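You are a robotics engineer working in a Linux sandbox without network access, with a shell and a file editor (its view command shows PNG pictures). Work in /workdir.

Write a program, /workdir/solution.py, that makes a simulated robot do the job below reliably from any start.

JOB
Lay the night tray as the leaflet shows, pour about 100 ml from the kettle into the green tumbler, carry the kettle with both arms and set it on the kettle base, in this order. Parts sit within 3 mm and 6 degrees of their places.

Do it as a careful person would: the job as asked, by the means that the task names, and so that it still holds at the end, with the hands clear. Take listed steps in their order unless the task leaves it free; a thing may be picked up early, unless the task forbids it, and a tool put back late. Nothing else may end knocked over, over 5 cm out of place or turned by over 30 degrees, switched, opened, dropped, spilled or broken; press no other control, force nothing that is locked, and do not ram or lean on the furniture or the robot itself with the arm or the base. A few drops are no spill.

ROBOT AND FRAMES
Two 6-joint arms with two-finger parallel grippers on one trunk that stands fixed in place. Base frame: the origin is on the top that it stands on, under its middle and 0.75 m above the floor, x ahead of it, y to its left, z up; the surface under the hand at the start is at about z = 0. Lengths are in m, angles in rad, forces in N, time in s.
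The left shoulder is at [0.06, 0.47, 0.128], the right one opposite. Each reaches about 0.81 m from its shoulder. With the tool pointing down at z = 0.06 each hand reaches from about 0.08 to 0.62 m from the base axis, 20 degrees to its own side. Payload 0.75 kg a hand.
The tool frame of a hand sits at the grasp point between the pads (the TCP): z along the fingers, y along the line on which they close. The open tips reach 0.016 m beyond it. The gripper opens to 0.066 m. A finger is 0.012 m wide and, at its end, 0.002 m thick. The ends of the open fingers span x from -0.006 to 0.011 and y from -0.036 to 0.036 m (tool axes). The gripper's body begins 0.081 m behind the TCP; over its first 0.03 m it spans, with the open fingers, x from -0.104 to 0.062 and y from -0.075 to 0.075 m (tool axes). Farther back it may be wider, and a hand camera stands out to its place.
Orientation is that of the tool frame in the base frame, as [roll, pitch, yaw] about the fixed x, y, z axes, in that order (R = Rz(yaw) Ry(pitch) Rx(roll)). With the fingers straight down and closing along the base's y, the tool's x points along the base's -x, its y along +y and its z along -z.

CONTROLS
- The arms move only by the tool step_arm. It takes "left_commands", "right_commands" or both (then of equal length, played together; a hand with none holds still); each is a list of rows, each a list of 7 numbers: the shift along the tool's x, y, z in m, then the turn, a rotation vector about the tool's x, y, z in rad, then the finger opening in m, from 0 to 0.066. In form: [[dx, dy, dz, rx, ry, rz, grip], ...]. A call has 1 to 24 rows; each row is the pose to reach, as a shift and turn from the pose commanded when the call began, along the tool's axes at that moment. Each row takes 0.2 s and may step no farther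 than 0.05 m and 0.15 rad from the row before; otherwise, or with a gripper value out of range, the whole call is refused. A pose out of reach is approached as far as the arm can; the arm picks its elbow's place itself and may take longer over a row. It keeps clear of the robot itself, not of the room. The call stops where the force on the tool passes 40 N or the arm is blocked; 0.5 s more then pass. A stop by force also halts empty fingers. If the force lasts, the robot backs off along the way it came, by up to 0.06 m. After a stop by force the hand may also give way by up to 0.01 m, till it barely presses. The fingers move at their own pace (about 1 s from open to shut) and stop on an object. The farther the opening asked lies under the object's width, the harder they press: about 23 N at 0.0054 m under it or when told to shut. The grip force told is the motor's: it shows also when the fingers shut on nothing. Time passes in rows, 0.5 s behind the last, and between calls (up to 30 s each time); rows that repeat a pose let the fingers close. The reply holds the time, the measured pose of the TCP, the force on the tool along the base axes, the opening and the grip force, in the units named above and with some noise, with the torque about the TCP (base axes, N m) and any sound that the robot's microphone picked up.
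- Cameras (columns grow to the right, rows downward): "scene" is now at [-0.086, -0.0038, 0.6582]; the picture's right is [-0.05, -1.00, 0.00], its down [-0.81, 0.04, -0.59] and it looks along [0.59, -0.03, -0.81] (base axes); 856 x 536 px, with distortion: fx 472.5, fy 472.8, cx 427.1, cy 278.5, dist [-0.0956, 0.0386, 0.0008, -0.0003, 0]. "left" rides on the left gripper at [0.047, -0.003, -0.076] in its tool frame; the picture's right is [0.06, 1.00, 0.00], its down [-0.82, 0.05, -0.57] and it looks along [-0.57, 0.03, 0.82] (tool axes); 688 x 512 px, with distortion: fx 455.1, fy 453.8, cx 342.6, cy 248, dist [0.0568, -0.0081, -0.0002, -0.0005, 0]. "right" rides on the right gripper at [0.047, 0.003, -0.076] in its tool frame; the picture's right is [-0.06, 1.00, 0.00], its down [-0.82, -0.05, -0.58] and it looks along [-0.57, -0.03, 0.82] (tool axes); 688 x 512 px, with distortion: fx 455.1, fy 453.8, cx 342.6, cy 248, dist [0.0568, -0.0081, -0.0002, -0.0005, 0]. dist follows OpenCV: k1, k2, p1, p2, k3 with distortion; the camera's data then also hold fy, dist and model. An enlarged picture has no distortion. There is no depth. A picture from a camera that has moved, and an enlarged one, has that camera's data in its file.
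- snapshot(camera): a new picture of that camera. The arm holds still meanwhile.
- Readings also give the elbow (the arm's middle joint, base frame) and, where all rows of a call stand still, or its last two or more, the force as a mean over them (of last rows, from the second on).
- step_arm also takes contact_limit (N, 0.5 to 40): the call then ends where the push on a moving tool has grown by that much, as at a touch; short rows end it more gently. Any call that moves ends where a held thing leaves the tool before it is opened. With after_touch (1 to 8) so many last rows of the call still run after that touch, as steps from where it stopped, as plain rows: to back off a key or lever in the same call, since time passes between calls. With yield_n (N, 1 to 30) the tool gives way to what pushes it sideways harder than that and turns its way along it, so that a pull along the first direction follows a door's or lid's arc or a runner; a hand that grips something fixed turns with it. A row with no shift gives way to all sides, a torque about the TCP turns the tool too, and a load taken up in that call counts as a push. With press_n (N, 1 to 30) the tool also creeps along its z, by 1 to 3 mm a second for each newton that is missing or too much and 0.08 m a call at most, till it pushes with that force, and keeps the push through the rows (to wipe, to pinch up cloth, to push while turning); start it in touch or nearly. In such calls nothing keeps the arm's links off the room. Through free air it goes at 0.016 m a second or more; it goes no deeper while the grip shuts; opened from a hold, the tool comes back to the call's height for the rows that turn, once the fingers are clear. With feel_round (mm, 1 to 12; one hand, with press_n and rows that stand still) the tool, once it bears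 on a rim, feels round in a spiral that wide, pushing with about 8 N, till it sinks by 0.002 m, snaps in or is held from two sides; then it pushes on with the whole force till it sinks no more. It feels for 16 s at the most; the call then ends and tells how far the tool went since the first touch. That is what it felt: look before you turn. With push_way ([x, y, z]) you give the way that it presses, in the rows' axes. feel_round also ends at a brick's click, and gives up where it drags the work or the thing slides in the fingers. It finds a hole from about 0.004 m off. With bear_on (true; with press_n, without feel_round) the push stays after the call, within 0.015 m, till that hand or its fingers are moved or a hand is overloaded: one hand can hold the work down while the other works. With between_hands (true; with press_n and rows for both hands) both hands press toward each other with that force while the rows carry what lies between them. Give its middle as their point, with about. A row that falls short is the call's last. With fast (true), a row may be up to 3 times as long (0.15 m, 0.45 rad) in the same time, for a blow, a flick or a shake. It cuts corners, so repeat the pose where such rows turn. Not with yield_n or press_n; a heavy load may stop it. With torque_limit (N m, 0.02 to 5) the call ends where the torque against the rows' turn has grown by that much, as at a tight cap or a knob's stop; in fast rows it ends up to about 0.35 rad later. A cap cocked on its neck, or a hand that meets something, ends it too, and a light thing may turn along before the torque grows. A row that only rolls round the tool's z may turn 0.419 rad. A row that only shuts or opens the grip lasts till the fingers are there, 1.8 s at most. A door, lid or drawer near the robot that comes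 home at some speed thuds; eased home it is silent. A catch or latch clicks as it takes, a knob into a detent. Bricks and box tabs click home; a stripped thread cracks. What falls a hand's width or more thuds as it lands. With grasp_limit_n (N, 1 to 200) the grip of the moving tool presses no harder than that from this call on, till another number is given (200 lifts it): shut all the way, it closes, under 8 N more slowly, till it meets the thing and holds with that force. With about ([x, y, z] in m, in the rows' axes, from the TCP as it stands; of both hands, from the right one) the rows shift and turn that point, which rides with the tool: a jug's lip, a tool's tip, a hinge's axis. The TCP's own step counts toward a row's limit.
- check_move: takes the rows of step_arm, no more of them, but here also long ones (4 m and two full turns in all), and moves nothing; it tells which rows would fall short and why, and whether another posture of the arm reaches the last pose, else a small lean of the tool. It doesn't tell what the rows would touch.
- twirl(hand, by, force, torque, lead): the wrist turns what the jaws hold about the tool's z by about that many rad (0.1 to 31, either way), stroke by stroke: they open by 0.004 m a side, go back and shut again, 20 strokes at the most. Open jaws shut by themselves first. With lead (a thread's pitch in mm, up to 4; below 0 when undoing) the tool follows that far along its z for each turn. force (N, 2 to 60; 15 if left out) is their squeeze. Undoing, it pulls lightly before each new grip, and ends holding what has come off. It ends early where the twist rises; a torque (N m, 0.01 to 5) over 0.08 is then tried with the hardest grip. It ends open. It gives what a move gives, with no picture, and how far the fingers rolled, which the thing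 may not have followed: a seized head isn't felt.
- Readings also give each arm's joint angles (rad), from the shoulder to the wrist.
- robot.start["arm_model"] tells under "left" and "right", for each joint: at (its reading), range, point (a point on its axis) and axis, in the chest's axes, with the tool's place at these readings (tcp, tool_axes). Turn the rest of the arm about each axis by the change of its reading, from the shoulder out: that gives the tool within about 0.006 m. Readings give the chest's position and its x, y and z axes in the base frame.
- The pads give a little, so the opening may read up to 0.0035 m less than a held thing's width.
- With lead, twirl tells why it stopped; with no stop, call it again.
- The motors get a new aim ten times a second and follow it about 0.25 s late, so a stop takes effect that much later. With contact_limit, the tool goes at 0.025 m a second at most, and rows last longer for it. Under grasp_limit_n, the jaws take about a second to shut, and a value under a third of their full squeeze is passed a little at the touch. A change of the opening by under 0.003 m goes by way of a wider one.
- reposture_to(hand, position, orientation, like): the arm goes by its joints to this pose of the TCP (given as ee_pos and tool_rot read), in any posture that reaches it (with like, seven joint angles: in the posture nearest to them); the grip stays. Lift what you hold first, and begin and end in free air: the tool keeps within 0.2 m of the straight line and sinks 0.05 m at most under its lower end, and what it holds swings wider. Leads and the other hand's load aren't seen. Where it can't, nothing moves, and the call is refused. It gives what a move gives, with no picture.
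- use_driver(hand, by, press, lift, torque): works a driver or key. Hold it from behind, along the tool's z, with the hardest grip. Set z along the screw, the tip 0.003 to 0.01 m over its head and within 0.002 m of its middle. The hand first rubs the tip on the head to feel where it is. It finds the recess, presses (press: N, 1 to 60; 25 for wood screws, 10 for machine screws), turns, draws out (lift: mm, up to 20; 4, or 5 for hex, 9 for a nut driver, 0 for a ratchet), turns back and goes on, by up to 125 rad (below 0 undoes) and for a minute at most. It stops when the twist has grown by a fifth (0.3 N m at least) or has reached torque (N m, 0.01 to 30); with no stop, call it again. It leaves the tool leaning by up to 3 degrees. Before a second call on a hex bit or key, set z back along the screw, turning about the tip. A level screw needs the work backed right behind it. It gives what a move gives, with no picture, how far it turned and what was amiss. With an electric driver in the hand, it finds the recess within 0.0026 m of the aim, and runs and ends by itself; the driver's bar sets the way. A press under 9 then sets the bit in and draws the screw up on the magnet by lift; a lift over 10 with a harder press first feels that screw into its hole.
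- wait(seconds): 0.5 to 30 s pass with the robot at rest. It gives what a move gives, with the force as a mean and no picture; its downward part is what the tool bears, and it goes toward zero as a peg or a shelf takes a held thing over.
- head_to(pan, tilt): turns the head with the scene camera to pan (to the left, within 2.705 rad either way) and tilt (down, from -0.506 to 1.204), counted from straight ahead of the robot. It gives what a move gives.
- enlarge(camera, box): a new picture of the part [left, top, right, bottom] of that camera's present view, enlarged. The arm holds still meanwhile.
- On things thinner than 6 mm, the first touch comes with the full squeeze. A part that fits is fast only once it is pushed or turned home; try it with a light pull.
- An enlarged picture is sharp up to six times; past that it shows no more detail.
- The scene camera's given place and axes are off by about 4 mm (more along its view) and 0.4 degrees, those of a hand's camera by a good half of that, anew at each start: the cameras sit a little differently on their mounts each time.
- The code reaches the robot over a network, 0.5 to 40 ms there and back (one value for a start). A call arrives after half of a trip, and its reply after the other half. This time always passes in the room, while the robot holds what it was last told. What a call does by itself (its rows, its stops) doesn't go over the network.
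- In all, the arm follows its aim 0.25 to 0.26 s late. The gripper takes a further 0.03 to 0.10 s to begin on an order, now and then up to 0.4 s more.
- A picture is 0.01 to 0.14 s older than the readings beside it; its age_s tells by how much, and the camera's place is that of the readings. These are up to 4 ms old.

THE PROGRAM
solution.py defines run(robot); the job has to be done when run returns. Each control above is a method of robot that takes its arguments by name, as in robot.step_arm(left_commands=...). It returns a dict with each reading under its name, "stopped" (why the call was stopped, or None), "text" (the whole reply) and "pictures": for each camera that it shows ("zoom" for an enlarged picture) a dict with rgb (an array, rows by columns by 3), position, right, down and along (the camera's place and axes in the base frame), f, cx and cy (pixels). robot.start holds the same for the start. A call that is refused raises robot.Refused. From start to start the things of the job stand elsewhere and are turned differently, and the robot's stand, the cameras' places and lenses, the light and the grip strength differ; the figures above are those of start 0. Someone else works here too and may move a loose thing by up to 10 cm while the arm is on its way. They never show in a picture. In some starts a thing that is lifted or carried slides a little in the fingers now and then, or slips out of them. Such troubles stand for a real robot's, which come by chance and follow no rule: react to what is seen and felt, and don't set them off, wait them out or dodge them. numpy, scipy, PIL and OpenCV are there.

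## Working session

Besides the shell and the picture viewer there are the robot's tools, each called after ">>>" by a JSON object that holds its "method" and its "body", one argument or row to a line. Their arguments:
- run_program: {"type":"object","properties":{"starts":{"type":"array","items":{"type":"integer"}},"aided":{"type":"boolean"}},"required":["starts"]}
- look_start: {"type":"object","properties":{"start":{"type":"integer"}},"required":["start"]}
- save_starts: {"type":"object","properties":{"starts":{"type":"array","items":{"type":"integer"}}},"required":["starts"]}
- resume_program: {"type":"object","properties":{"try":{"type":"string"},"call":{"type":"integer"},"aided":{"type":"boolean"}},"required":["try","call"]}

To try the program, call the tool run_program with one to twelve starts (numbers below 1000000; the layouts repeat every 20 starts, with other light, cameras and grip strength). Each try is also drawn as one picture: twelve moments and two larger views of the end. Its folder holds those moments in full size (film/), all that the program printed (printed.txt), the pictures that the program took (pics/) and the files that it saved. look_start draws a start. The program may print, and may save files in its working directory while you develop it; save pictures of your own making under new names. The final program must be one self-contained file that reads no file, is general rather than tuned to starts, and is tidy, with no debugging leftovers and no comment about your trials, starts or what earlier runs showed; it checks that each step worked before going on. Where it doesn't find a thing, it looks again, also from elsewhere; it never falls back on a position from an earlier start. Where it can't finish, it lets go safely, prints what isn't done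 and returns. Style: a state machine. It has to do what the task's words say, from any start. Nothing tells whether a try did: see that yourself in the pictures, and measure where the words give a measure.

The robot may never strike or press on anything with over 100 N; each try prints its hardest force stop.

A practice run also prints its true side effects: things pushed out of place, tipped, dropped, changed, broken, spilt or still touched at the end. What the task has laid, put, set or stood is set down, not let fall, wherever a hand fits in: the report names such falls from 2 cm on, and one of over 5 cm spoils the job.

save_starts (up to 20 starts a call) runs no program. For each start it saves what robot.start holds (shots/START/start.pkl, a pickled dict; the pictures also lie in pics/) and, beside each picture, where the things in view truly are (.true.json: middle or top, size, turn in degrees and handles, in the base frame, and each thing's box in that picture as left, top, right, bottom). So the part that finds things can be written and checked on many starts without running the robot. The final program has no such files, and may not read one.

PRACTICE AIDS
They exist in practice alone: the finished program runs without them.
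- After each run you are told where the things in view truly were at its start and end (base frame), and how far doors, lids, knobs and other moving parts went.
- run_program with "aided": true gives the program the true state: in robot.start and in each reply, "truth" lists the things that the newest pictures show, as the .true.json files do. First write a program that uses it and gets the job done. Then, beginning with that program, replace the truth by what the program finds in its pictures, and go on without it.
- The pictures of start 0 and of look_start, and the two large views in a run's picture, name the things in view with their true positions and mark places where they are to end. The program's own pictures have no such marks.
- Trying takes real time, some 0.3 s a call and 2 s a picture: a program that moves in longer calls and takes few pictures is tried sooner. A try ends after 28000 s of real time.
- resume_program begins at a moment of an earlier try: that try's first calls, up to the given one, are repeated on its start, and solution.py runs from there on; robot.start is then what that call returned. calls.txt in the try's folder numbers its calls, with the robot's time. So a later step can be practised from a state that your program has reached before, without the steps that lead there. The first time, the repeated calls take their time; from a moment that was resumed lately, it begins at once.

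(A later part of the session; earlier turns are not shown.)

>>> {"method": "run_program", "body": {
  "starts": [160,162,164,167,169,170,173,174,176,179]
}}

```text
start 160: the program ran to its end; ended at 685 s after 524 calls; force stops 0; side effects: none; picture: runs/030_start160/film.png
truly, at the start (base frame, m): bamboo night tray middle [0.254, 0.171, 0.008], turned -93.0 degrees; green tumbler middle [0.333, -0.034, 0.063], turned -134.0 degrees; camomile tin middle [0.13, 0.008, 0.031], turned -178.0 degrees; mini honey jar middle [0.56, 0.103, 0.023], turned 165.0 degrees; card holder middle [0.246, -0.075, 0.023], turned 1.0 degrees; good night card middle [0.305, -0.22, 0.038], turned -90.0 degrees; kettle middle [0.482, 0.258, 0.108], turned -93.0 degrees; kettle base middle [0.483, 0.285, 0.012], turned -93.0 degrees; kettle lid middle [0.484, 0.286, 0.192], turned to -0.0 degrees (shut 0.0, open 80.0); kettle switch middle [0.478, 0.184, 0.197], turned to 0.0 degrees (shut 0.0, open 14.0); mug middle [0.26, -0.445, 0.043], turned -125.0 degrees; lid middle [0.535, -0.62, 0.21], turned -80.0 degrees; mug middle [0.3, -0.585, 0.043], turned -140.0 degrees; sugar pot middle [0.425, -0.545, 0.021], turned -90.0 degrees; still water bottle middle [0.535, -0.62, 0.107], turned -80.0 degrees; teaspoon middle [0.2, -0.645, 0.007], turned 94.0 degrees
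truly, at the end (base frame, m): bamboo night tray middle [0.255, 0.17, 0.008], turned -93.0 degrees; green tumbler middle [0.259, 0.244, 0.06], turned -154.0 degrees; camomile tin middle [0.278, 0.161, 0.036], turned -93.0 degrees; mini honey jar middle [0.277, 0.084, 0.028], turned -21.0 degrees; card holder middle [0.216, 0.123, 0.02], turned 87.0 degrees; good night card middle [0.216, 0.122, 0.049], turned -93.0 degrees; kettle middle [0.481, 0.257, 0.108], turned -91.0 degrees; kettle base middle [0.484, 0.286, 0.012], turned -93.0 degrees; mug middle [0.26, -0.445, 0.043], turned -125.0 degrees; kettle lid middle [0.481, 0.284, 0.192], turned to -0.0 degrees (shut 0.0, open 80.0); glass middle [0.405, 0.444, 0.05], turned -70.0 degrees; kettle switch middle [0.48, 0.182, 0.197], turned to 0.0 degrees (shut 0.0, open 14.0); mug middle [0.3, -0.585, 0.043], turned -140.0 degrees; night tray leaflet middle [0.512, -0.275, 0.133], turned -90.0 degrees; night board middle [0.265, -0.136, 0.011], turned -90.0 degrees; teaspoon middle [0.2, -0.645, 0.007], turned 94.0 degrees
truly, parts that move: kettle lid turns from 0 (shut) to 80 (open) degrees: -0 at the start, -0 to -0 on the way, -0 at the end; kettle switch turns from 0 (shut) to 14 (open) degrees: 0 at the start, 0 to 0 on the way, 0 at the end; spray trigger turns from 0 (shut) to 20 (open) degrees: -0 at the start, -0 to -0 on the way, -0 at the end; kettle socket switch turns from 0 (shut) to 14 (open) degrees: 14 at the start, 14 to 14 on the way, 14 at the end
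97 ml are in the tumbler

start 162: the program ran to its end; ended at 753 s after 562 calls; force stops 0; side effects: none; picture: runs/030_start162/film.png
truly, at the start (base frame, m): bamboo night tray middle [0.261, 0.071, 0.008], turned -98.0 degrees; green tumbler middle [0.287, -0.131, 0.063], turned 178.0 degrees; camomile tin middle [0.167, -0.136, 0.035], turned -139.0 degrees; mini honey jar middle [0.427, -0.095, 0.023], turned -15.0 degrees; card holder middle [0.292, -0.219, 0.023], turned 8.0 degrees; good night card middle [0.305, -0.32, 0.038], turned -90.0 degrees; kettle middle [0.482, 0.158, 0.108], turned -93.0 degrees; kettle base middle [0.483, 0.185, 0.012], turned -93.0 degrees; kettle switch middle [0.478, 0.084, 0.197], turned to 0.0 degrees (shut 0.0, open 14.0); kettle lid middle [0.484, 0.186, 0.192], turned to -0.0 degrees (shut 0.0, open 80.0); mug middle [0.26, -0.545, 0.043], turned -125.0 degrees; night tray leaflet middle [0.512, -0.375, 0.133], turned -90.0 degrees; mug middle [0.3, -0.685, 0.043], turned -140.0 degrees; lid middle [0.535, -0.72, 0.21], turned -80.0 degrees; sugar pot middle [0.425, -0.645, 0.021], turned -90.0 degrees; night board middle [0.265, -0.235, 0.011], turned -90.0 degrees
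truly, at the end (base frame, m): bamboo night tray middle [0.261, 0.072, 0.008], turned -99.0 degrees; green tumbler middle [0.272, 0.145, 0.06], turned 164.0 degrees; camomile tin middle [0.284, 0.061, 0.036], turned -9.0 degrees; mini honey jar middle [0.273, -0.017, 0.028], turned -145.0 degrees; card holder middle [0.219, 0.028, 0.02], turned 81.0 degrees; good night card middle [0.22, 0.029, 0.049], turned -99.0 degrees; kettle middle [0.484, 0.16, 0.108], turned -92.0 degrees; kettle base middle [0.484, 0.186, 0.012], turned -93.0 degrees; spray trigger middle [0.48, 0.471, 0.167], turned to -0.0 degrees (shut 0.0, open 20.0); coiled cord middle [0.423, 0.641, 0.264]; mug middle [0.26, -0.545, 0.043], turned -125.0 degrees; glass middle [0.405, 0.344, 0.05], turned -70.0 degrees; night board middle [0.265, -0.235, 0.011], turned -90.0 degrees; kettle lid middle [0.486, 0.187, 0.192], turned to -0.0 degrees (shut 0.0, open 80.0); hair dryer middle [0.46, 0.624, 0.418], turned -89.0 degrees; spray bottle middle [0.459, 0.462, 0.103], turned -159.0 degrees
truly, parts that move: kettle switch turns from 0 (shut) to 14 (open) degrees: 0 at the start, 0 to 0 on the way, 0 at the end; kettle lid turns from 0 (shut) to 80 (open) degrees: -0 at the start, -0 to -0 on the way, -0 at the end; spray trigger turns from 0 (shut) to 20 (open) degrees: -0 at the start, -0 to -0 on the way, -0 at the end; hair dryer switch slides from 0 (shut) to 12 (open) mm: -0 at the start, -0 to -0 on the way, -0 at the end; middle desk drawer slides from 0 (shut) to 350 (open) mm: 0 at the start, 0 to 0 on the way, 0 at the end; left desk drawer slides from 0 (shut) to 350 (open) mm: 0 at the start, 0 to 0 on the way, 0 at the end; kettle socket switch turns from 0 (shut) to 14 (open) degrees: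 14 at the start, 14 to 14 on the way, 14 at the end
85 ml are in the tumbler
101 ml are in the tumbler

start 164: the program ran to its end; ended at 595 s after 452 calls; force stops 0; side effects: none; picture: runs/030_start164/film.png
truly, at the start (base frame, m): bamboo night tray middle [0.257, 0.171, 0.008], turned -90.0 degrees; green tumbler middle [0.393, 0.016, 0.055], turned 102.0 degrees; camomile tin middle [0.372, -0.206, 0.034], turned -33.0 degrees; mini honey jar middle [0.129, 0.004, 0.023], turned -88.0 degrees; card holder middle [0.221, -0.118, 0.023], turned -8.0 degrees; good night card middle [0.305, -0.22, 0.038], turned -90.0 degrees; kettle middle [0.482, 0.258, 0.108], turned -93.0 degrees; kettle base middle [0.483, 0.285, 0.012], turned -93.0 degrees; kettle switch middle [0.478, 0.184, 0.197], turned to 0.0 degrees (shut 0.0, open 14.0); kettle lid middle [0.484, 0.286, 0.192], turned to -0.0 degrees (shut 0.0, open 80.0); mug middle [0.26, -0.445, 0.043], turned -125.0 degrees; lid middle [0.535, -0.62, 0.21], turned -80.0 degrees; mug middle [0.3, -0.585, 0.043], turned -140.0 degrees; sugar pot middle [0.425, -0.545, 0.021], turned -90.0 degrees; lid middle [0.53, -0.73, 0.21], turned -110.0 degrees; still water bottle middle [0.535, -0.62, 0.107], turned -80.0 degrees
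truly, at the end (base frame, m): bamboo night tray middle [0.257, 0.17, 0.008], turned -90.0 degrees; green tumbler middle [0.256, 0.244, 0.06], turned 69.0 degrees; camomile tin middle [0.281, 0.161, 0.036], turned 180.0 degrees; mini honey jar middle [0.283, 0.084, 0.028], turned -74.0 degrees; card holder middle [0.221, 0.12, 0.02], turned -90.0 degrees; good night card middle [0.221, 0.119, 0.049], turned -90.0 degrees; kettle middle [0.482, 0.256, 0.108], turned -95.0 degrees; kettle base middle [0.483, 0.286, 0.012], turned -93.0 degrees; mug middle [0.26, -0.445, 0.043], turned -125.0 degrees; kettle lid middle [0.485, 0.284, 0.192], turned to -0.0 degrees (shut 0.0, open 80.0); kettle switch middle [0.476, 0.182, 0.197], turned to 0.0 degrees (shut 0.0, open 14.0); glass middle [0.405, 0.444, 0.05], turned -70.0 degrees; mug middle [0.3, -0.585, 0.043], turned -140.0 degrees; night tray leaflet middle [0.512, -0.275, 0.133], turned -90.0 degrees; teaspoon middle [0.2, -0.645, 0.007], turned 94.0 degrees; sugar pot middle [0.425, -0.545, 0.021], turned -90.0 degrees
truly, parts that move: kettle switch turns from 0 (shut) to 14 (open) degrees: 0 at the start, 0 to 0 on the way, 0 at the end; kettle lid turns from 0 (shut) to 80 (open) degrees: -0 at the start, -0 to -0 on the way, -0 at the end; spray trigger turns from 0 (shut) to 20 (open) degrees: -0 at the start, -0 to -0 on the way, -0 at the end; kettle socket switch turns from 0 (shut) to 14 (open) degrees: 14 at the start, 14 to 14 on the way, 14 at the end
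107 ml are in the tumbler

start 167: the program ran to its end; ended at 551 s after 421 calls; force stops 0; side effects: none; picture: runs/030_start167/film.png
truly, at the start (base frame, m): bamboo night tray middle [0.27, 0.155, 0.008], turned -103.0 degrees; green tumbler middle [0.16, -0.043, 0.059], turned 118.0 degrees; camomile tin middle [0.372, -0.085, 0.031], turned -164.0 degrees; mini honey jar middle [0.363, -0.185, 0.025], turned 66.0 degrees; card holder middle [0.225, -0.22, 0.023], turned -90.0 degrees; good night card middle [0.305, -0.22, 0.038], turned -90.0 degrees; kettle middle [0.482, 0.258, 0.108], turned -93.0 degrees; kettle base middle [0.483, 0.285, 0.012], turned -93.0 degrees; kettle switch middle [0.478, 0.184, 0.197], turned to 0.0 degrees (shut 0.0, open 14.0); kettle lid middle [0.484, 0.286, 0.192], turned to -0.0 degrees (shut 0.0, open 80.0); mug middle [0.26, -0.445, 0.043], turned -125.0 degrees; lid middle [0.535, -0.62, 0.21], turned -80.0 degrees; mug middle [0.3, -0.585, 0.043], turned -140.0 degrees; sugar pot middle [0.425, -0.545, 0.021], turned -90.0 degrees; lid middle [0.53, -0.73, 0.21], turned -110.0 degrees; still water bottle middle [0.535, -0.62, 0.107], turned -80.0 degrees
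truly, at the end (base frame, m): bamboo night tray middle [0.271, 0.156, 0.008], turned -102.0 degrees; green tumbler middle [0.286, 0.228, 0.06], turned 16.0 degrees; camomile tin middle [0.293, 0.142, 0.036], turned -102.0 degrees; mini honey jar middle [0.278, 0.068, 0.028], turned 170.0 degrees; card holder middle [0.226, 0.115, 0.02], turned -102.0 degrees; good night card middle [0.225, 0.113, 0.049], turned -102.0 degrees; kettle middle [0.48, 0.257, 0.108], turned -93.0 degrees; kettle base middle [0.484, 0.286, 0.012], turned -93.0 degrees; mug middle [0.26, -0.445, 0.043], turned -125.0 degrees; kettle lid middle [0.482, 0.284, 0.192], turned to -0.0 degrees (shut 0.0, open 80.0); kettle switch middle [0.476, 0.182, 0.197], turned to 0.0 degrees (shut 0.0, open 14.0); glass middle [0.405, 0.444, 0.05], turned -70.0 degrees; mug middle [0.3, -0.585, 0.043], turned -140.0 degrees; night tray leaflet middle [0.512, -0.275, 0.133], turned -90.0 degrees; teaspoon middle [0.2, -0.645, 0.007], turned 94.0 degrees; sugar pot middle [0.425, -0.545, 0.021], turned -90.0 degrees
truly, parts that move: kettle switch turns from 0 (shut) to 14 (open) degrees: 0 at the start, 0 to 0 on the way, 0 at the end; kettle lid turns from 0 (shut) to 80 (open) degrees: -0 at the start, -0 to -0 on the way, -0 at the end; spray trigger turns from 0 (shut) to 20 (open) degrees: -0 at the start, -0 to -0 on the way, -0 at the end; kettle socket switch turns from 0 (shut) to 14 (open) degrees: 14 at the start, 14 to 14 on the way, 14 at the end
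105 ml are in the tumbler

start 169: the program ran to its end; ended at 560 s after 426 calls; force stops 0; side effects: none; picture: runs/030_start169/film.png
truly, at the start (base frame, m): bamboo night tray middle [0.26, 0.16, 0.008], turned -90.0 degrees; green tumbler middle [0.304, -0.026, 0.063], turned -169.0 degrees; camomile tin middle [0.464, 0.047, 0.031], turned 31.0 degrees; mini honey jar middle [0.157, 0.08, 0.023], turned 143.0 degrees; card holder middle [0.225, -0.22, 0.023], turned -90.0 degrees; good night card middle [0.305, -0.22, 0.038], turned -90.0 degrees; kettle middle [0.482, 0.258, 0.108], turned -93.0 degrees; kettle base middle [0.483, 0.285, 0.012], turned -93.0 degrees; kettle switch middle [0.478, 0.184, 0.197], turned to 0.0 degrees (shut 0.0, open 14.0); kettle lid middle [0.484, 0.286, 0.192], turned to -0.0 degrees (shut 0.0, open 80.0); mug middle [0.26, -0.445, 0.043], turned -125.0 degrees; lid middle [0.535, -0.62, 0.21], turned -80.0 degrees; mug middle [0.3, -0.585, 0.043], turned -140.0 degrees; sugar pot middle [0.425, -0.545, 0.021], turned -90.0 degrees; lid middle [0.53, -0.73, 0.21], turned -110.0 degrees; still water bottle middle [0.535, -0.62, 0.107], turned -80.0 degrees
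truly, at the end (base frame, m): bamboo night tray middle [0.261, 0.159, 0.008], turned -89.0 degrees; green tumbler middle [0.26, 0.233, 0.06], turned 167.0 degrees; camomile tin middle [0.286, 0.151, 0.036], turned 91.0 degrees; mini honey jar middle [0.288, 0.073, 0.028], turned 172.0 degrees; card holder middle [0.226, 0.109, 0.02], turned 91.0 degrees; good night card middle [0.225, 0.108, 0.049], turned -90.0 degrees; kettle middle [0.48, 0.258, 0.108], turned -93.0 degrees; kettle base middle [0.484, 0.286, 0.012], turned -93.0 degrees; mug middle [0.26, -0.445, 0.043], turned -125.0 degrees; kettle lid middle [0.482, 0.286, 0.192], turned to -0.0 degrees (shut 0.0, open 80.0); kettle switch middle [0.476, 0.184, 0.197], turned to 0.0 degrees (shut 0.0, open 14.0); glass middle [0.405, 0.444, 0.05], turned -70.0 degrees; mug middle [0.3, -0.585, 0.043], turned -140.0 degrees; night tray leaflet middle [0.512, -0.275, 0.133], turned -90.0 degrees; teaspoon middle [0.2, -0.645, 0.007], turned 94.0 degrees; spray bottle middle [0.43, 0.589, 0.103], turned -162.0 degrees
truly, parts that move: kettle switch turns from 0 (shut) to 14 (open) degrees: 0 at the start, 0 to 0 on the way, 0 at the end; kettle lid turns from 0 (shut) to 80 (open) degrees: -0 at the start, -0 to -0 on the way, -0 at the end; spray trigger turns from 0 (shut) to 20 (open) degrees: -0 at the start, -0 to -0 on the way, -0 at the end; middle desk drawer slides from 0 (shut) to 350 (open) mm: 0 at the start, 0 to 0 on the way, 0 at the end; left desk drawer slides from 0 (shut) to 350 (open) mm: 0 at the start, 0 to 0 on the way, 0 at the end; kettle socket switch turns from 0 (shut) to 14 (open) degrees: 14 at the start, 14 to 14 on the way, 14 at the end
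99 ml are in the tumbler

start 170: the program ran to its end; ended at 768 s after 607 calls; force stops 0; side effects: none; picture: runs/030_start170/film.png
truly, at the start (base frame, m): bamboo night tray middle [0.17, 0.076, 0.008], turned -109.0 degrees; green tumbler middle [0.051, -0.202, 0.055], turned -20.0 degrees; camomile tin middle [0.322, -0.188, 0.031], turned -82.0 degrees; mini honey jar middle [0.358, -0.112, 0.023], turned -104.0 degrees; card holder middle [0.319, -0.292, 0.018], turned -54.0 degrees; good night card middle [0.255, -0.32, 0.038], turned -90.0 degrees; kettle middle [0.432, 0.158, 0.108], turned -93.0 degrees; kettle base middle [0.434, 0.185, 0.012], turned -93.0 degrees; coiled cord middle [0.373, 0.641, 0.264]; spray trigger middle [0.414, 0.488, 0.167], turned to -0.0 degrees (shut 0.0, open 20.0); kettle switch middle [0.428, 0.084, 0.197], turned to 0.0 degrees (shut 0.0, open 14.0); spray bottle middle [0.393, 0.479, 0.103], turned -158.0 degrees; glass middle [0.355, 0.344, 0.05], turned -70.0 degrees; kettle lid middle [0.434, 0.186, 0.192], turned to -0.0 degrees (shut 0.0, open 80.0); night board middle [0.215, -0.235, 0.011], turned -90.0 degrees; red cloth middle [0.398, 0.586, 0.011], its own corners [[0.348, 0.525, 0.006], [0.331, 0.534, 0.007], [0.464, 0.553, 0.009], [0.478, 0.562, 0.006]], 44% lying open
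truly, at the end (base frame, m): bamboo night tray middle [0.169, 0.076, 0.008], turned -109.0 degrees; green tumbler middle [0.196, 0.146, 0.06], turned 39.0 degrees; camomile tin middle [0.189, 0.061, 0.036], turned 161.0 degrees; mini honey jar middle [0.166, -0.012, 0.028], turned -2.0 degrees; card holder middle [0.12, 0.04, 0.02], turned -110.0 degrees; good night card middle [0.121, 0.04, 0.049], turned -109.0 degrees; kettle middle [0.433, 0.161, 0.108], turned -94.0 degrees; kettle base middle [0.434, 0.186, 0.012], turned -93.0 degrees; spray trigger middle [0.414, 0.488, 0.167], turned to -0.0 degrees (shut 0.0, open 20.0); kettle lid middle [0.434, 0.188, 0.192], turned to -0.0 degrees (shut 0.0, open 80.0); glass middle [0.355, 0.344, 0.05], turned -70.0 degrees; mug middle [0.21, -0.545, 0.043], turned -125.0 degrees; night tray leaflet middle [0.462, -0.377, 0.133], turned -90.0 degrees; spray bottle middle [0.393, 0.479, 0.103], turned -158.0 degrees; night board middle [0.215, -0.235, 0.011], turned -90.0 degrees; kettle switch middle [0.428, 0.087, 0.197], turned to 0.0 degrees (shut 0.0, open 14.0)
truly, parts that move: spray trigger turns from 0 (shut) to 20 (open) degrees: -0 at the start, -0 to -0 on the way, -0 at the end; kettle switch turns from 0 (shut) to 14 (open) degrees: 0 at the start, 0 to 0 on the way, 0 at the end; kettle lid turns from 0 (shut) to 80 (open) degrees: -0 at the start, -0 to -0 on the way, -0 at the end; wall socket switch turns from 0 (shut) to 14 (open) degrees: 0 at the start, 0 to 0 on the way, 0 at the end; kettle socket switch turns from 0 (shut) to 14 (open) degrees: 14 at the start, 14 to 14 on the way, 14 at the end
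103 ml are in the tumbler

start 173: the program ran to its end; ended at 961 s after 679 calls; force stops 0; side effects: none; picture: runs/030_start173/film.png
truly, at the start (base frame, m): bamboo night tray middle [0.269, 0.076, 0.008], turned -87.0 degrees; green tumbler middle [0.091, -0.106, 0.027], turned -101.0 degrees; camomile tin middle [0.126, 0.0, 0.031], turned 162.0 degrees; mini honey jar middle [0.372, -0.22, 0.023], turned -102.0 degrees; card holder middle [0.36, -0.095, 0.02], turned -3.0 degrees; good night card middle [0.305, -0.32, 0.038], turned -90.0 degrees; kettle middle [0.482, 0.158, 0.108], turned -93.0 degrees; kettle base middle [0.483, 0.185, 0.012], turned -93.0 degrees; kettle lid middle [0.484, 0.186, 0.192], turned to -0.0 degrees (shut 0.0, open 80.0); kettle switch middle [0.478, 0.084, 0.197], turned to 0.0 degrees (shut 0.0, open 14.0); mug middle [0.26, -0.545, 0.043], turned -125.0 degrees; night tray leaflet middle [0.512, -0.375, 0.133], turned -90.0 degrees; mug middle [0.3, -0.685, 0.043], turned -140.0 degrees; lid middle [0.535, -0.72, 0.21], turned -80.0 degrees; glass middle [0.405, 0.344, 0.05], turned -70.0 degrees; sugar pot middle [0.425, -0.645, 0.021], turned -90.0 degrees
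truly, at the end (base frame, m): bamboo night tray middle [0.269, 0.077, 0.008], turned -86.0 degrees; green tumbler middle [0.264, 0.15, 0.06], turned 26.0 degrees; camomile tin middle [0.293, 0.071, 0.036], turned -177.0 degrees; mini honey jar middle [0.3, -0.006, 0.028], turned -145.0 degrees; card holder middle [0.238, 0.025, 0.02], turned 94.0 degrees; good night card middle [0.238, 0.025, 0.049], turned -86.0 degrees; kettle middle [0.481, 0.159, 0.108], turned -93.0 degrees; kettle base middle [0.484, 0.186, 0.012], turned -93.0 degrees; mug middle [0.26, -0.545, 0.043], turned -125.0 degrees; coiled cord middle [0.423, 0.641, 0.264]; spray trigger middle [0.504, 0.485, 0.167], turned to -0.0 degrees (shut 0.0, open 20.0); glass middle [0.405, 0.344, 0.05], turned -70.0 degrees; kettle lid middle [0.482, 0.186, 0.192], turned to -0.0 degrees (shut 0.0, open 80.0); night board middle [0.265, -0.235, 0.011], turned -90.0 degrees; hair dryer middle [0.46, 0.624, 0.418], turned -89.0 degrees; night tray leaflet middle [0.512, -0.375, 0.133], turned -90.0 degrees
truly, parts that move: kettle lid turns from 0 (shut) to 80 (open) degrees: -0 at the start, -0 to -0 on the way, -0 at the end; kettle switch turns from 0 (shut) to 14 (open) degrees: 0 at the start, 0 to 0 on the way, 0 at the end; spray trigger turns from 0 (shut) to 20 (open) degrees: -0 at the start, -0 to -0 on the way, -0 at the end; left desk drawer slides from 0 (shut) to 350 (open) mm: 0 at the start, 0 to 0 on the way, 0 at the end; middle desk drawer slides from 0 (shut) to 350 (open) mm: 0 at the start, 0 to 0 on the way, 0 at the end; kettle socket switch turns from 0 (shut) to 14 (open) degrees: 14 at the start, 14 to 14 on the way, 14 at the end
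grasp: an arm fell short of its pose
grasp: an arm fell short of its pose
grasp: an arm fell short of its pose
99 ml are in the tumbler

start 174: the program ran to its end; ended at 771 s after 628 calls; force stops 0; side effects: none; picture: runs/030_start174/film.png
truly, at the start (base frame, m): bamboo night tray middle [0.266, 0.161, 0.008], turned -86.0 degrees; green tumbler middle [0.257, -0.07, 0.063], turned 135.0 degrees; camomile tin middle [0.137, -0.03, 0.031], turned 7.0 degrees; mini honey jar middle [0.468, 0.087, 0.023], turned -161.0 degrees; card holder middle [0.225, -0.22, 0.023], turned -90.0 degrees; good night card middle [0.305, -0.22, 0.038], turned -90.0 degrees; kettle middle [0.482, 0.258, 0.108], turned -93.0 degrees; kettle base middle [0.483, 0.285, 0.012], turned -93.0 degrees; kettle switch middle [0.478, 0.184, 0.197], turned to 0.0 degrees (shut 0.0, open 14.0); kettle lid middle [0.484, 0.286, 0.192], turned to -0.0 degrees (shut 0.0, open 80.0); mug middle [0.26, -0.445, 0.043], turned -125.0 degrees; lid middle [0.535, -0.62, 0.21], turned -80.0 degrees; mug middle [0.3, -0.585, 0.043], turned -140.0 degrees; sugar pot middle [0.425, -0.545, 0.021], turned -90.0 degrees; night tray leaflet middle [0.5, -0.275, 0.133], turned -91.0 degrees; still water bottle middle [0.535, -0.62, 0.107], turned -80.0 degrees
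truly, at the end (base frame, m): bamboo night tray middle [0.266, 0.161, 0.008], turned -87.0 degrees; green tumbler middle [0.261, 0.237, 0.06], turned 119.0 degrees; camomile tin middle [0.29, 0.155, 0.036], turned 3.0 degrees; mini honey jar middle [0.297, 0.077, 0.028], turned -161.0 degrees; card holder middle [0.234, 0.11, 0.02], turned -87.0 degrees; good night card middle [0.235, 0.109, 0.049], turned -86.0 degrees; kettle middle [0.48, 0.257, 0.108], turned -93.0 degrees; kettle base middle [0.484, 0.286, 0.012], turned -93.0 degrees; mug middle [0.26, -0.445, 0.043], turned -125.0 degrees; kettle lid middle [0.482, 0.284, 0.192], turned to -0.0 degrees (shut 0.0, open 80.0); glass middle [0.405, 0.444, 0.05], turned -70.0 degrees; kettle switch middle [0.476, 0.183, 0.197], turned to 0.0 degrees (shut 0.0, open 14.0); mug middle [0.3, -0.585, 0.043], turned -140.0 degrees; spray bottle middle [0.416, 0.559, 0.103], turned -156.0 degrees; night tray leaflet middle [0.5, -0.275, 0.133], turned -91.0 degrees; night board middle [0.265, -0.135, 0.011], turned -90.0 degrees
truly, parts that move: kettle switch turns from 0 (shut) to 14 (open) degrees: 0 at the start, 0 to 0 on the way, 0 at the end; kettle lid turns from 0 (shut) to 80 (open) degrees: -0 at the start, -0 to -0 on the way, -0 at the end; spray trigger turns from 0 (shut) to 20 (open) degrees: -0 at the start, -0 to -0 on the way, -0 at the end; kettle socket switch turns from 0 (shut) to 14 (open) degrees: 14 at the start, 14 to 14 on the way, 14 at the end
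97 ml are in the tumbler
grasp_kettle: the kettle has not come off its base

start 176: the program ran to its end; ended at 509 s after 325 calls; force stops 0; side effects: none; picture: runs/030_start176/film.png
truly, at the start (base frame, m): bamboo night tray middle [0.19, 0.01, 0.008], turned -82.0 degrees; green tumbler middle [0.374, -0.144, 0.055], turned 30.0 degrees; camomile tin middle [0.116, -0.22, 0.035], turned 114.0 degrees; mini honey jar middle [0.272, -0.256, 0.031], turned -149.0 degrees; card holder middle [0.278, -0.18, 0.023], turned 34.0 degrees; good night card middle [0.255, -0.37, 0.038], turned -90.0 degrees; kettle middle [0.432, 0.108, 0.108], turned -93.0 degrees; kettle base middle [0.434, 0.135, 0.012], turned -93.0 degrees; coiled cord middle [0.373, 0.591, 0.264]; spray trigger middle [0.443, 0.42, 0.167], turned to -0.0 degrees (shut 0.0, open 20.0); kettle switch middle [0.428, 0.034, 0.197], turned to 0.0 degrees (shut 0.0, open 14.0); spray bottle middle [0.422, 0.413, 0.103], turned -160.0 degrees; glass middle [0.355, 0.294, 0.05], turned -70.0 degrees; red cloth middle [0.43, 0.519, 0.011], its own corners [[0.378, 0.459, 0.006], [0.361, 0.469, 0.007], [0.495, 0.484, 0.009], [0.509, 0.492, 0.006]], 44% lying open; kettle lid middle [0.434, 0.136, 0.192], turned to -0.0 degrees (shut 0.0, open 80.0); night board middle [0.215, -0.285, 0.011], turned -90.0 degrees
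truly, at the end (base frame, m): bamboo night tray middle [0.189, 0.011, 0.008], turned -82.0 degrees; green tumbler middle [0.179, 0.086, 0.06], turned 10.0 degrees; camomile tin middle [0.215, 0.008, 0.036], turned 8.0 degrees; mini honey jar middle [0.227, -0.068, 0.028], turned -111.0 degrees; card holder middle [0.161, -0.043, 0.02], turned 98.0 degrees; good night card middle [0.161, -0.043, 0.049], turned -82.0 degrees; kettle middle [0.432, 0.108, 0.108], turned -93.0 degrees; kettle base middle [0.434, 0.135, 0.012], turned -93.0 degrees; coiled cord middle [0.373, 0.591, 0.264]; spray trigger middle [0.443, 0.42, 0.167], turned to -0.0 degrees (shut 0.0, open 20.0); hair dryer middle [0.41, 0.574, 0.418], turned -89.0 degrees; glass middle [0.355, 0.294, 0.05], turned -70.0 degrees; night board middle [0.214, -0.285, 0.011], turned -90.0 degrees; night tray leaflet middle [0.462, -0.425, 0.133], turned -90.0 degrees; spray bottle middle [0.422, 0.413, 0.103], turned -160.0 degrees; kettle lid middle [0.434, 0.136, 0.192], turned to -0.0 degrees (shut 0.0, open 80.0)
truly, parts that move: spray trigger turns from 0 (shut) to 20 (open) degrees: -0 at the start, -0 to -0 on the way, -0 at the end; kettle switch turns from 0 (shut) to 14 (open) degrees: 0 at the start, 0 to 0 on the way, 0 at the end; kettle lid turns from 0 (shut) to 80 (open) degrees: -0 at the start, -0 to -0 on the way, -0 at the end
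reach_kettle: no way to pour with both hands
reach_kettle: no way to pour with both hands
reach_kettle: no way to pour with both hands
reach_kettle: no way to pour with both hands
reach_kettle: no way to pour with both hands
reach_kettle: no way to pour with both hands
reach_kettle: no way to pour with both hands
reach_kettle: no way to pour with both hands
reach_kettle: no way to pour with both hands
reach_kettle: no way to pour with both hands
reach_kettle: no way to pour with both hands
reach_kettle: no way to pour with both hands
Not done: pouring 100 ml, carrying the kettle and setting it on its base

start 179: the program ran to its end; ended at 672 s after 473 calls; force stops 0; side effects: none; picture: runs/030_start179/film.png
truly, at the start (base frame, m): bamboo night tray middle [0.225, 0.111, 0.008], turned -102.0 degrees; green tumbler middle [0.265, -0.09, 0.063], turned -90.0 degrees; camomile tin middle [0.388, -0.107, 0.022], turned 133.0 degrees; mini honey jar middle [0.365, -0.06, 0.023], turned -43.0 degrees; card holder middle [0.347, -0.365, 0.015], turned 95.0 degrees; good night card middle [0.305, -0.27, 0.038], turned -90.0 degrees; kettle middle [0.482, 0.208, 0.108], turned -93.0 degrees; kettle base middle [0.483, 0.235, 0.012], turned -93.0 degrees; kettle switch middle [0.478, 0.134, 0.197], turned to 0.0 degrees (shut 0.0, open 14.0); mug middle [0.26, -0.495, 0.043], turned -125.0 degrees; kettle lid middle [0.484, 0.236, 0.192], turned to -0.0 degrees (shut 0.0, open 80.0); lid middle [0.535, -0.67, 0.21], turned -80.0 degrees; mug middle [0.3, -0.635, 0.043], turned -140.0 degrees; night tray leaflet middle [0.512, -0.325, 0.133], turned -90.0 degrees; sugar pot middle [0.425, -0.595, 0.021], turned -90.0 degrees; still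 water bottle middle [0.535, -0.67, 0.107], turned -80.0 degrees
truly, at the end (base frame, m): bamboo night tray middle [0.223, 0.108, 0.008], turned -101.0 degrees; green tumbler middle [0.239, 0.182, 0.06], turned -140.0 degrees; camomile tin middle [0.245, 0.095, 0.036], turned -11.0 degrees; mini honey jar middle [0.233, 0.019, 0.028], turned -70.0 degrees; card holder middle [0.18, 0.066, 0.02], turned 79.0 degrees; good night card middle [0.18, 0.067, 0.049], turned -101.0 degrees; kettle middle [0.48, 0.208, 0.108], turned -92.0 degrees; kettle base middle [0.484, 0.236, 0.012], turned -93.0 degrees; spray trigger middle [0.431, 0.516, 0.167], turned to -0.0 degrees (shut 0.0, open 20.0); mug middle [0.26, -0.495, 0.043], turned -125.0 degrees; kettle lid middle [0.481, 0.235, 0.192], turned to -0.0 degrees (shut 0.0, open 80.0); glass middle [0.405, 0.394, 0.05], turned -70.0 degrees; spray bottle middle [0.411, 0.507, 0.103], turned -156.0 degrees; kettle switch middle [0.476, 0.134, 0.197], turned to 0.0 degrees (shut 0.0, open 14.0); night tray leaflet middle [0.512, -0.325, 0.133], turned -90.0 degrees; night board middle [0.265, -0.185, 0.011], turned -90.0 degrees
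truly, parts that move: kettle switch turns from 0 (shut) to 14 (open) degrees: 0 at the start, 0 to 0 on the way, 0 at the end; kettle lid turns from 0 (shut) to 80 (open) degrees: -0 at the start, -0 to -0 on the way, -0 at the end; spray trigger turns from 0 (shut) to 20 (open) degrees: -0 at the start, -0 to -0 on the way, -0 at the end; hair dryer switch slides from 0 (shut) to 12 (open) mm: -0 at the start, -0 to -0 on the way, -0 at the end; kettle socket switch turns from 0 (shut) to 14 (open) degrees: 14 at the start, 14 to 14 on the way, 14 at the end
99 ml are in the tumbler
```

```bash
cd /workdir; md5sum solution.py dev/solution_030.py; cat dev/k17.py; cat dev/k18.py; ls runs | tail -30; cat runs/030_start176/printed.txt
```

```text
f391a13c435ecea366ebb01b34e8bd99  solution.py
f391a13c435ecea366ebb01b34e8bd99  dev/solution_030.py
import numpy as np, math
# start: tray(x,y,yaw), tumbler, tin(+yaw), jar, holder(+yaw), card(+yaw), kettle lid, kettle base   (mm, from the run report)
D={100:((254,173,-93),(259,247),(278,163,-93),(276,88),(216,125,87),(216,126,-93),(485,286),(484,286)),
102:((261,72,-98),(270,145),(283,61,82),(273,-16),(218,28,82),(220,26,-98),(485,187),(484,186)),
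103:((264,66,-92),(268,141),(287,58,88),(287,-21),(228,18,-92),(228,17,-92),(486,187),(484,186)),
104:((257,170,-90),(257,245),(282,162,180),(283,85),(221,121,-90),(221,120,-90),(482,284),(483,286)),
107:((272,153,-102),(289,225),(294,140,-103),(280,64),(228,111,-102),(228,112,-102),(486,286),(484,286)),
114:((264,156,-87),(259,230),(289,150,3),(295,72),(231,105,-86),(229,104,-86),(483,285),(484,286)),
116:((189,10,-82),(179,85),(215,6,98),(226,-72),(162,-44,98),(162,-44,-82),(434,138),(434,136)),
119:((225,112,-102),(241,184),(248,99,-102),(232,23),(180,70,78),(181,70,-102),(485,234),(484,236)),
101:((223,116,-87),(218,191),(247,110,-177),(252,34),(190,65,-87),(190,64,-87),(485,237),(484,236)),
108:((268,123,-95),(273,198),(292,112,-5),(287,36),(229,76,85),(227,75,-95),(482,237),(484,236)),
111:((219,145,-5),(144,152),(229,168,175),(305,164),(265,107,175),(265,106,-5),(484,186),(484,186)),
113:((268,77,-87),(264,153),(293,71,-177),(298,-6),(236,26,93),(235,24,-87),(481,186),(484,186))}
NOM=[('tumbler',(-75,0),0),('tin',(8,24),90),('jar',(85,26),0),('holder',(50,-35),180),('card',(50,-35),360)]
def report(D):
  for s,(t,*P) in D.items():
    a=math.radians(t[2]);R=np.array([[math.cos(a),math.sin(a)],[-math.sin(a),math.cos(a)]]);o=[]
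    for (n,nom,sym),p in zip(NOM,P):
        e=R@(np.array(p[:2])-t[:2])-nom
        o.append(f"{n} {np.hypot(*e):.1f}"+(f"/{(p[2]-t[2]+sym/2)%sym-sym/2:.0f}d" if sym else ''))
    print(s,*o,f"card-holder {np.hypot(*(np.array(P[4][:2])-P[3][:2])):.1f} kettle {np.hypot(*(np.array(P[5])-P[6])):.1f}",sep=' | ')
if __name__=='__main__': report(D)
# independent look at the water: tray zooms before and after the pour (arms parked), with 70/100/130 ml marks
import sys,glob,json
sys.path.insert(0,'/workdir/dev')
exec(open('/workdir/dev/solution_022.py').read())
import importlib; D=importlib.import_module(sys.argv[2] if len(sys.argv)>2 else 'k17').D
from scipy.optimize import brentq
tiles=[]
for s,d in D.items():
    run=f'/workdir/runs/{sys.argv[1]}_start{s}'
    js=sorted([j for j in glob.glob(run+'/pics/*.json') if 'true' not in j],key=lambda j:int(j.split('/')[-1].split('_')[0]))
    trays=[js[k+1] for k in range(1,len(js)-1) if js[k].endswith('scene.json') and js[k+1].endswith('zoom.json')]
    num=lambda j:int(j.split('/')[-1].split('_')[0])
    def load(j):
        p=json.load(open(j));p['rgb']=cv2.imread(j[:-5]+'.png')[:,:,::-1];return View(p)
    gaps=np.diff([num(j) for j in trays]); k=max(range(len(gaps)),key=lambda k:gaps[k]+0*k)
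    a,b=load(trays[k]),load(trays[-1])
    guess=shift(mm(*d[1],5))
    def fit(v):
        ms=[Match(TUMBLER_SHAPE,shift(mm(x,y,0))@guess,[v],([.006,.006,.002],.01),(.006,.004,.003,.002,.001),.016,np.eye(4)) for x in(-6,0,6) for y in(-6,0,6)]
        return max(ms,key=lambda m:m.quality).pose
    pa,pb=fit(a),fit(b)
    def crop(v,p):
        c=v.project(placed(p,mm(0,0,55)));g=v.grain(origin(p));u=np.mgrid[-70:70:.4,-44:44:.4]*MM/g
        return v.sample(np.dstack([c[0]+u[1],c[1]+u[0]]),1.0),lambda pts:(v.project(pts)-c)*g/MM/.4+[110,175]
    (ia,_),(ib,to)=crop(a,pa),crop(b,pb)
    bl=lambda i:np.log(i[...,2]+4)-np.log(i[...,1]+4)
    diff=np.clip(128+(bl(ib)-bl(ia))*600,0,255).astype(np.uint8); diff=np.dstack(3*[cv2.GaussianBlur(diff,(0,0),2)])
    ang=heading(origin(pb)-origin(b.pose))+np.linspace(-80,80,41)*DEG; arc=np.c_[np.cos(ang),np.sin(ang),0*ang]
    for ml,col in((70,(255,0,0)),(100,(0,255,0)),(130,(0,0,255))):
        z=brentq(lambda z:millilitres(z)-ml,.011,.11); px=to(origin(pb)+arc*np.interp(z,*BORE)+z*Z)
        for u in px[::4]: cv2.circle(diff,tuple(np.int32(u)),2,col,-1)
    im=np.clip(ib[...,::-1]*110/ib.mean(),0,255).astype(np.uint8); t=np.hstack([im,diff]); cv2.putText(t,str(s),(4,22),0,.8,(0,255,255),2); tiles.append(t)
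while len(tiles)%4: tiles.append(0*tiles[0])
cv2.imwrite('/workdir/v/a.png',np.vstack([np.hstack(tiles[k:k+4]) for k in range(0,len(tiles),4)]))
023_start139
024_start128
024_start131
025_start106
025_start131
026_start106
027_start141
027_start143
027_start145
027_start146
027_start148
027_start149
027_start151
027_start152
027_start155
027_start157
027_start158
027_start159
028_start9
029_start159
030_start160
030_start162
030_start164
030_start167
030_start169
030_start170
030_start173
030_start174
030_start176
030_start179
reach_kettle: no way to pour with both hands
reach_kettle: no way to pour with both hands
reach_kettle: no way to pour with both hands
reach_kettle: no way to pour with both hands
reach_kettle: no way to pour with both hands
reach_kettle: no way to pour with both hands
reach_kettle: no way to pour with both hands
reach_kettle: no way to pour with both hands
reach_kettle: no way to pour with both hands
reach_kettle: no way to pour with both hands
reach_kettle: no way to pour with both hands
reach_kettle: no way to pour with both hands
Not done: pouring 100 ml, carrying the kettle and setting it on its base
```

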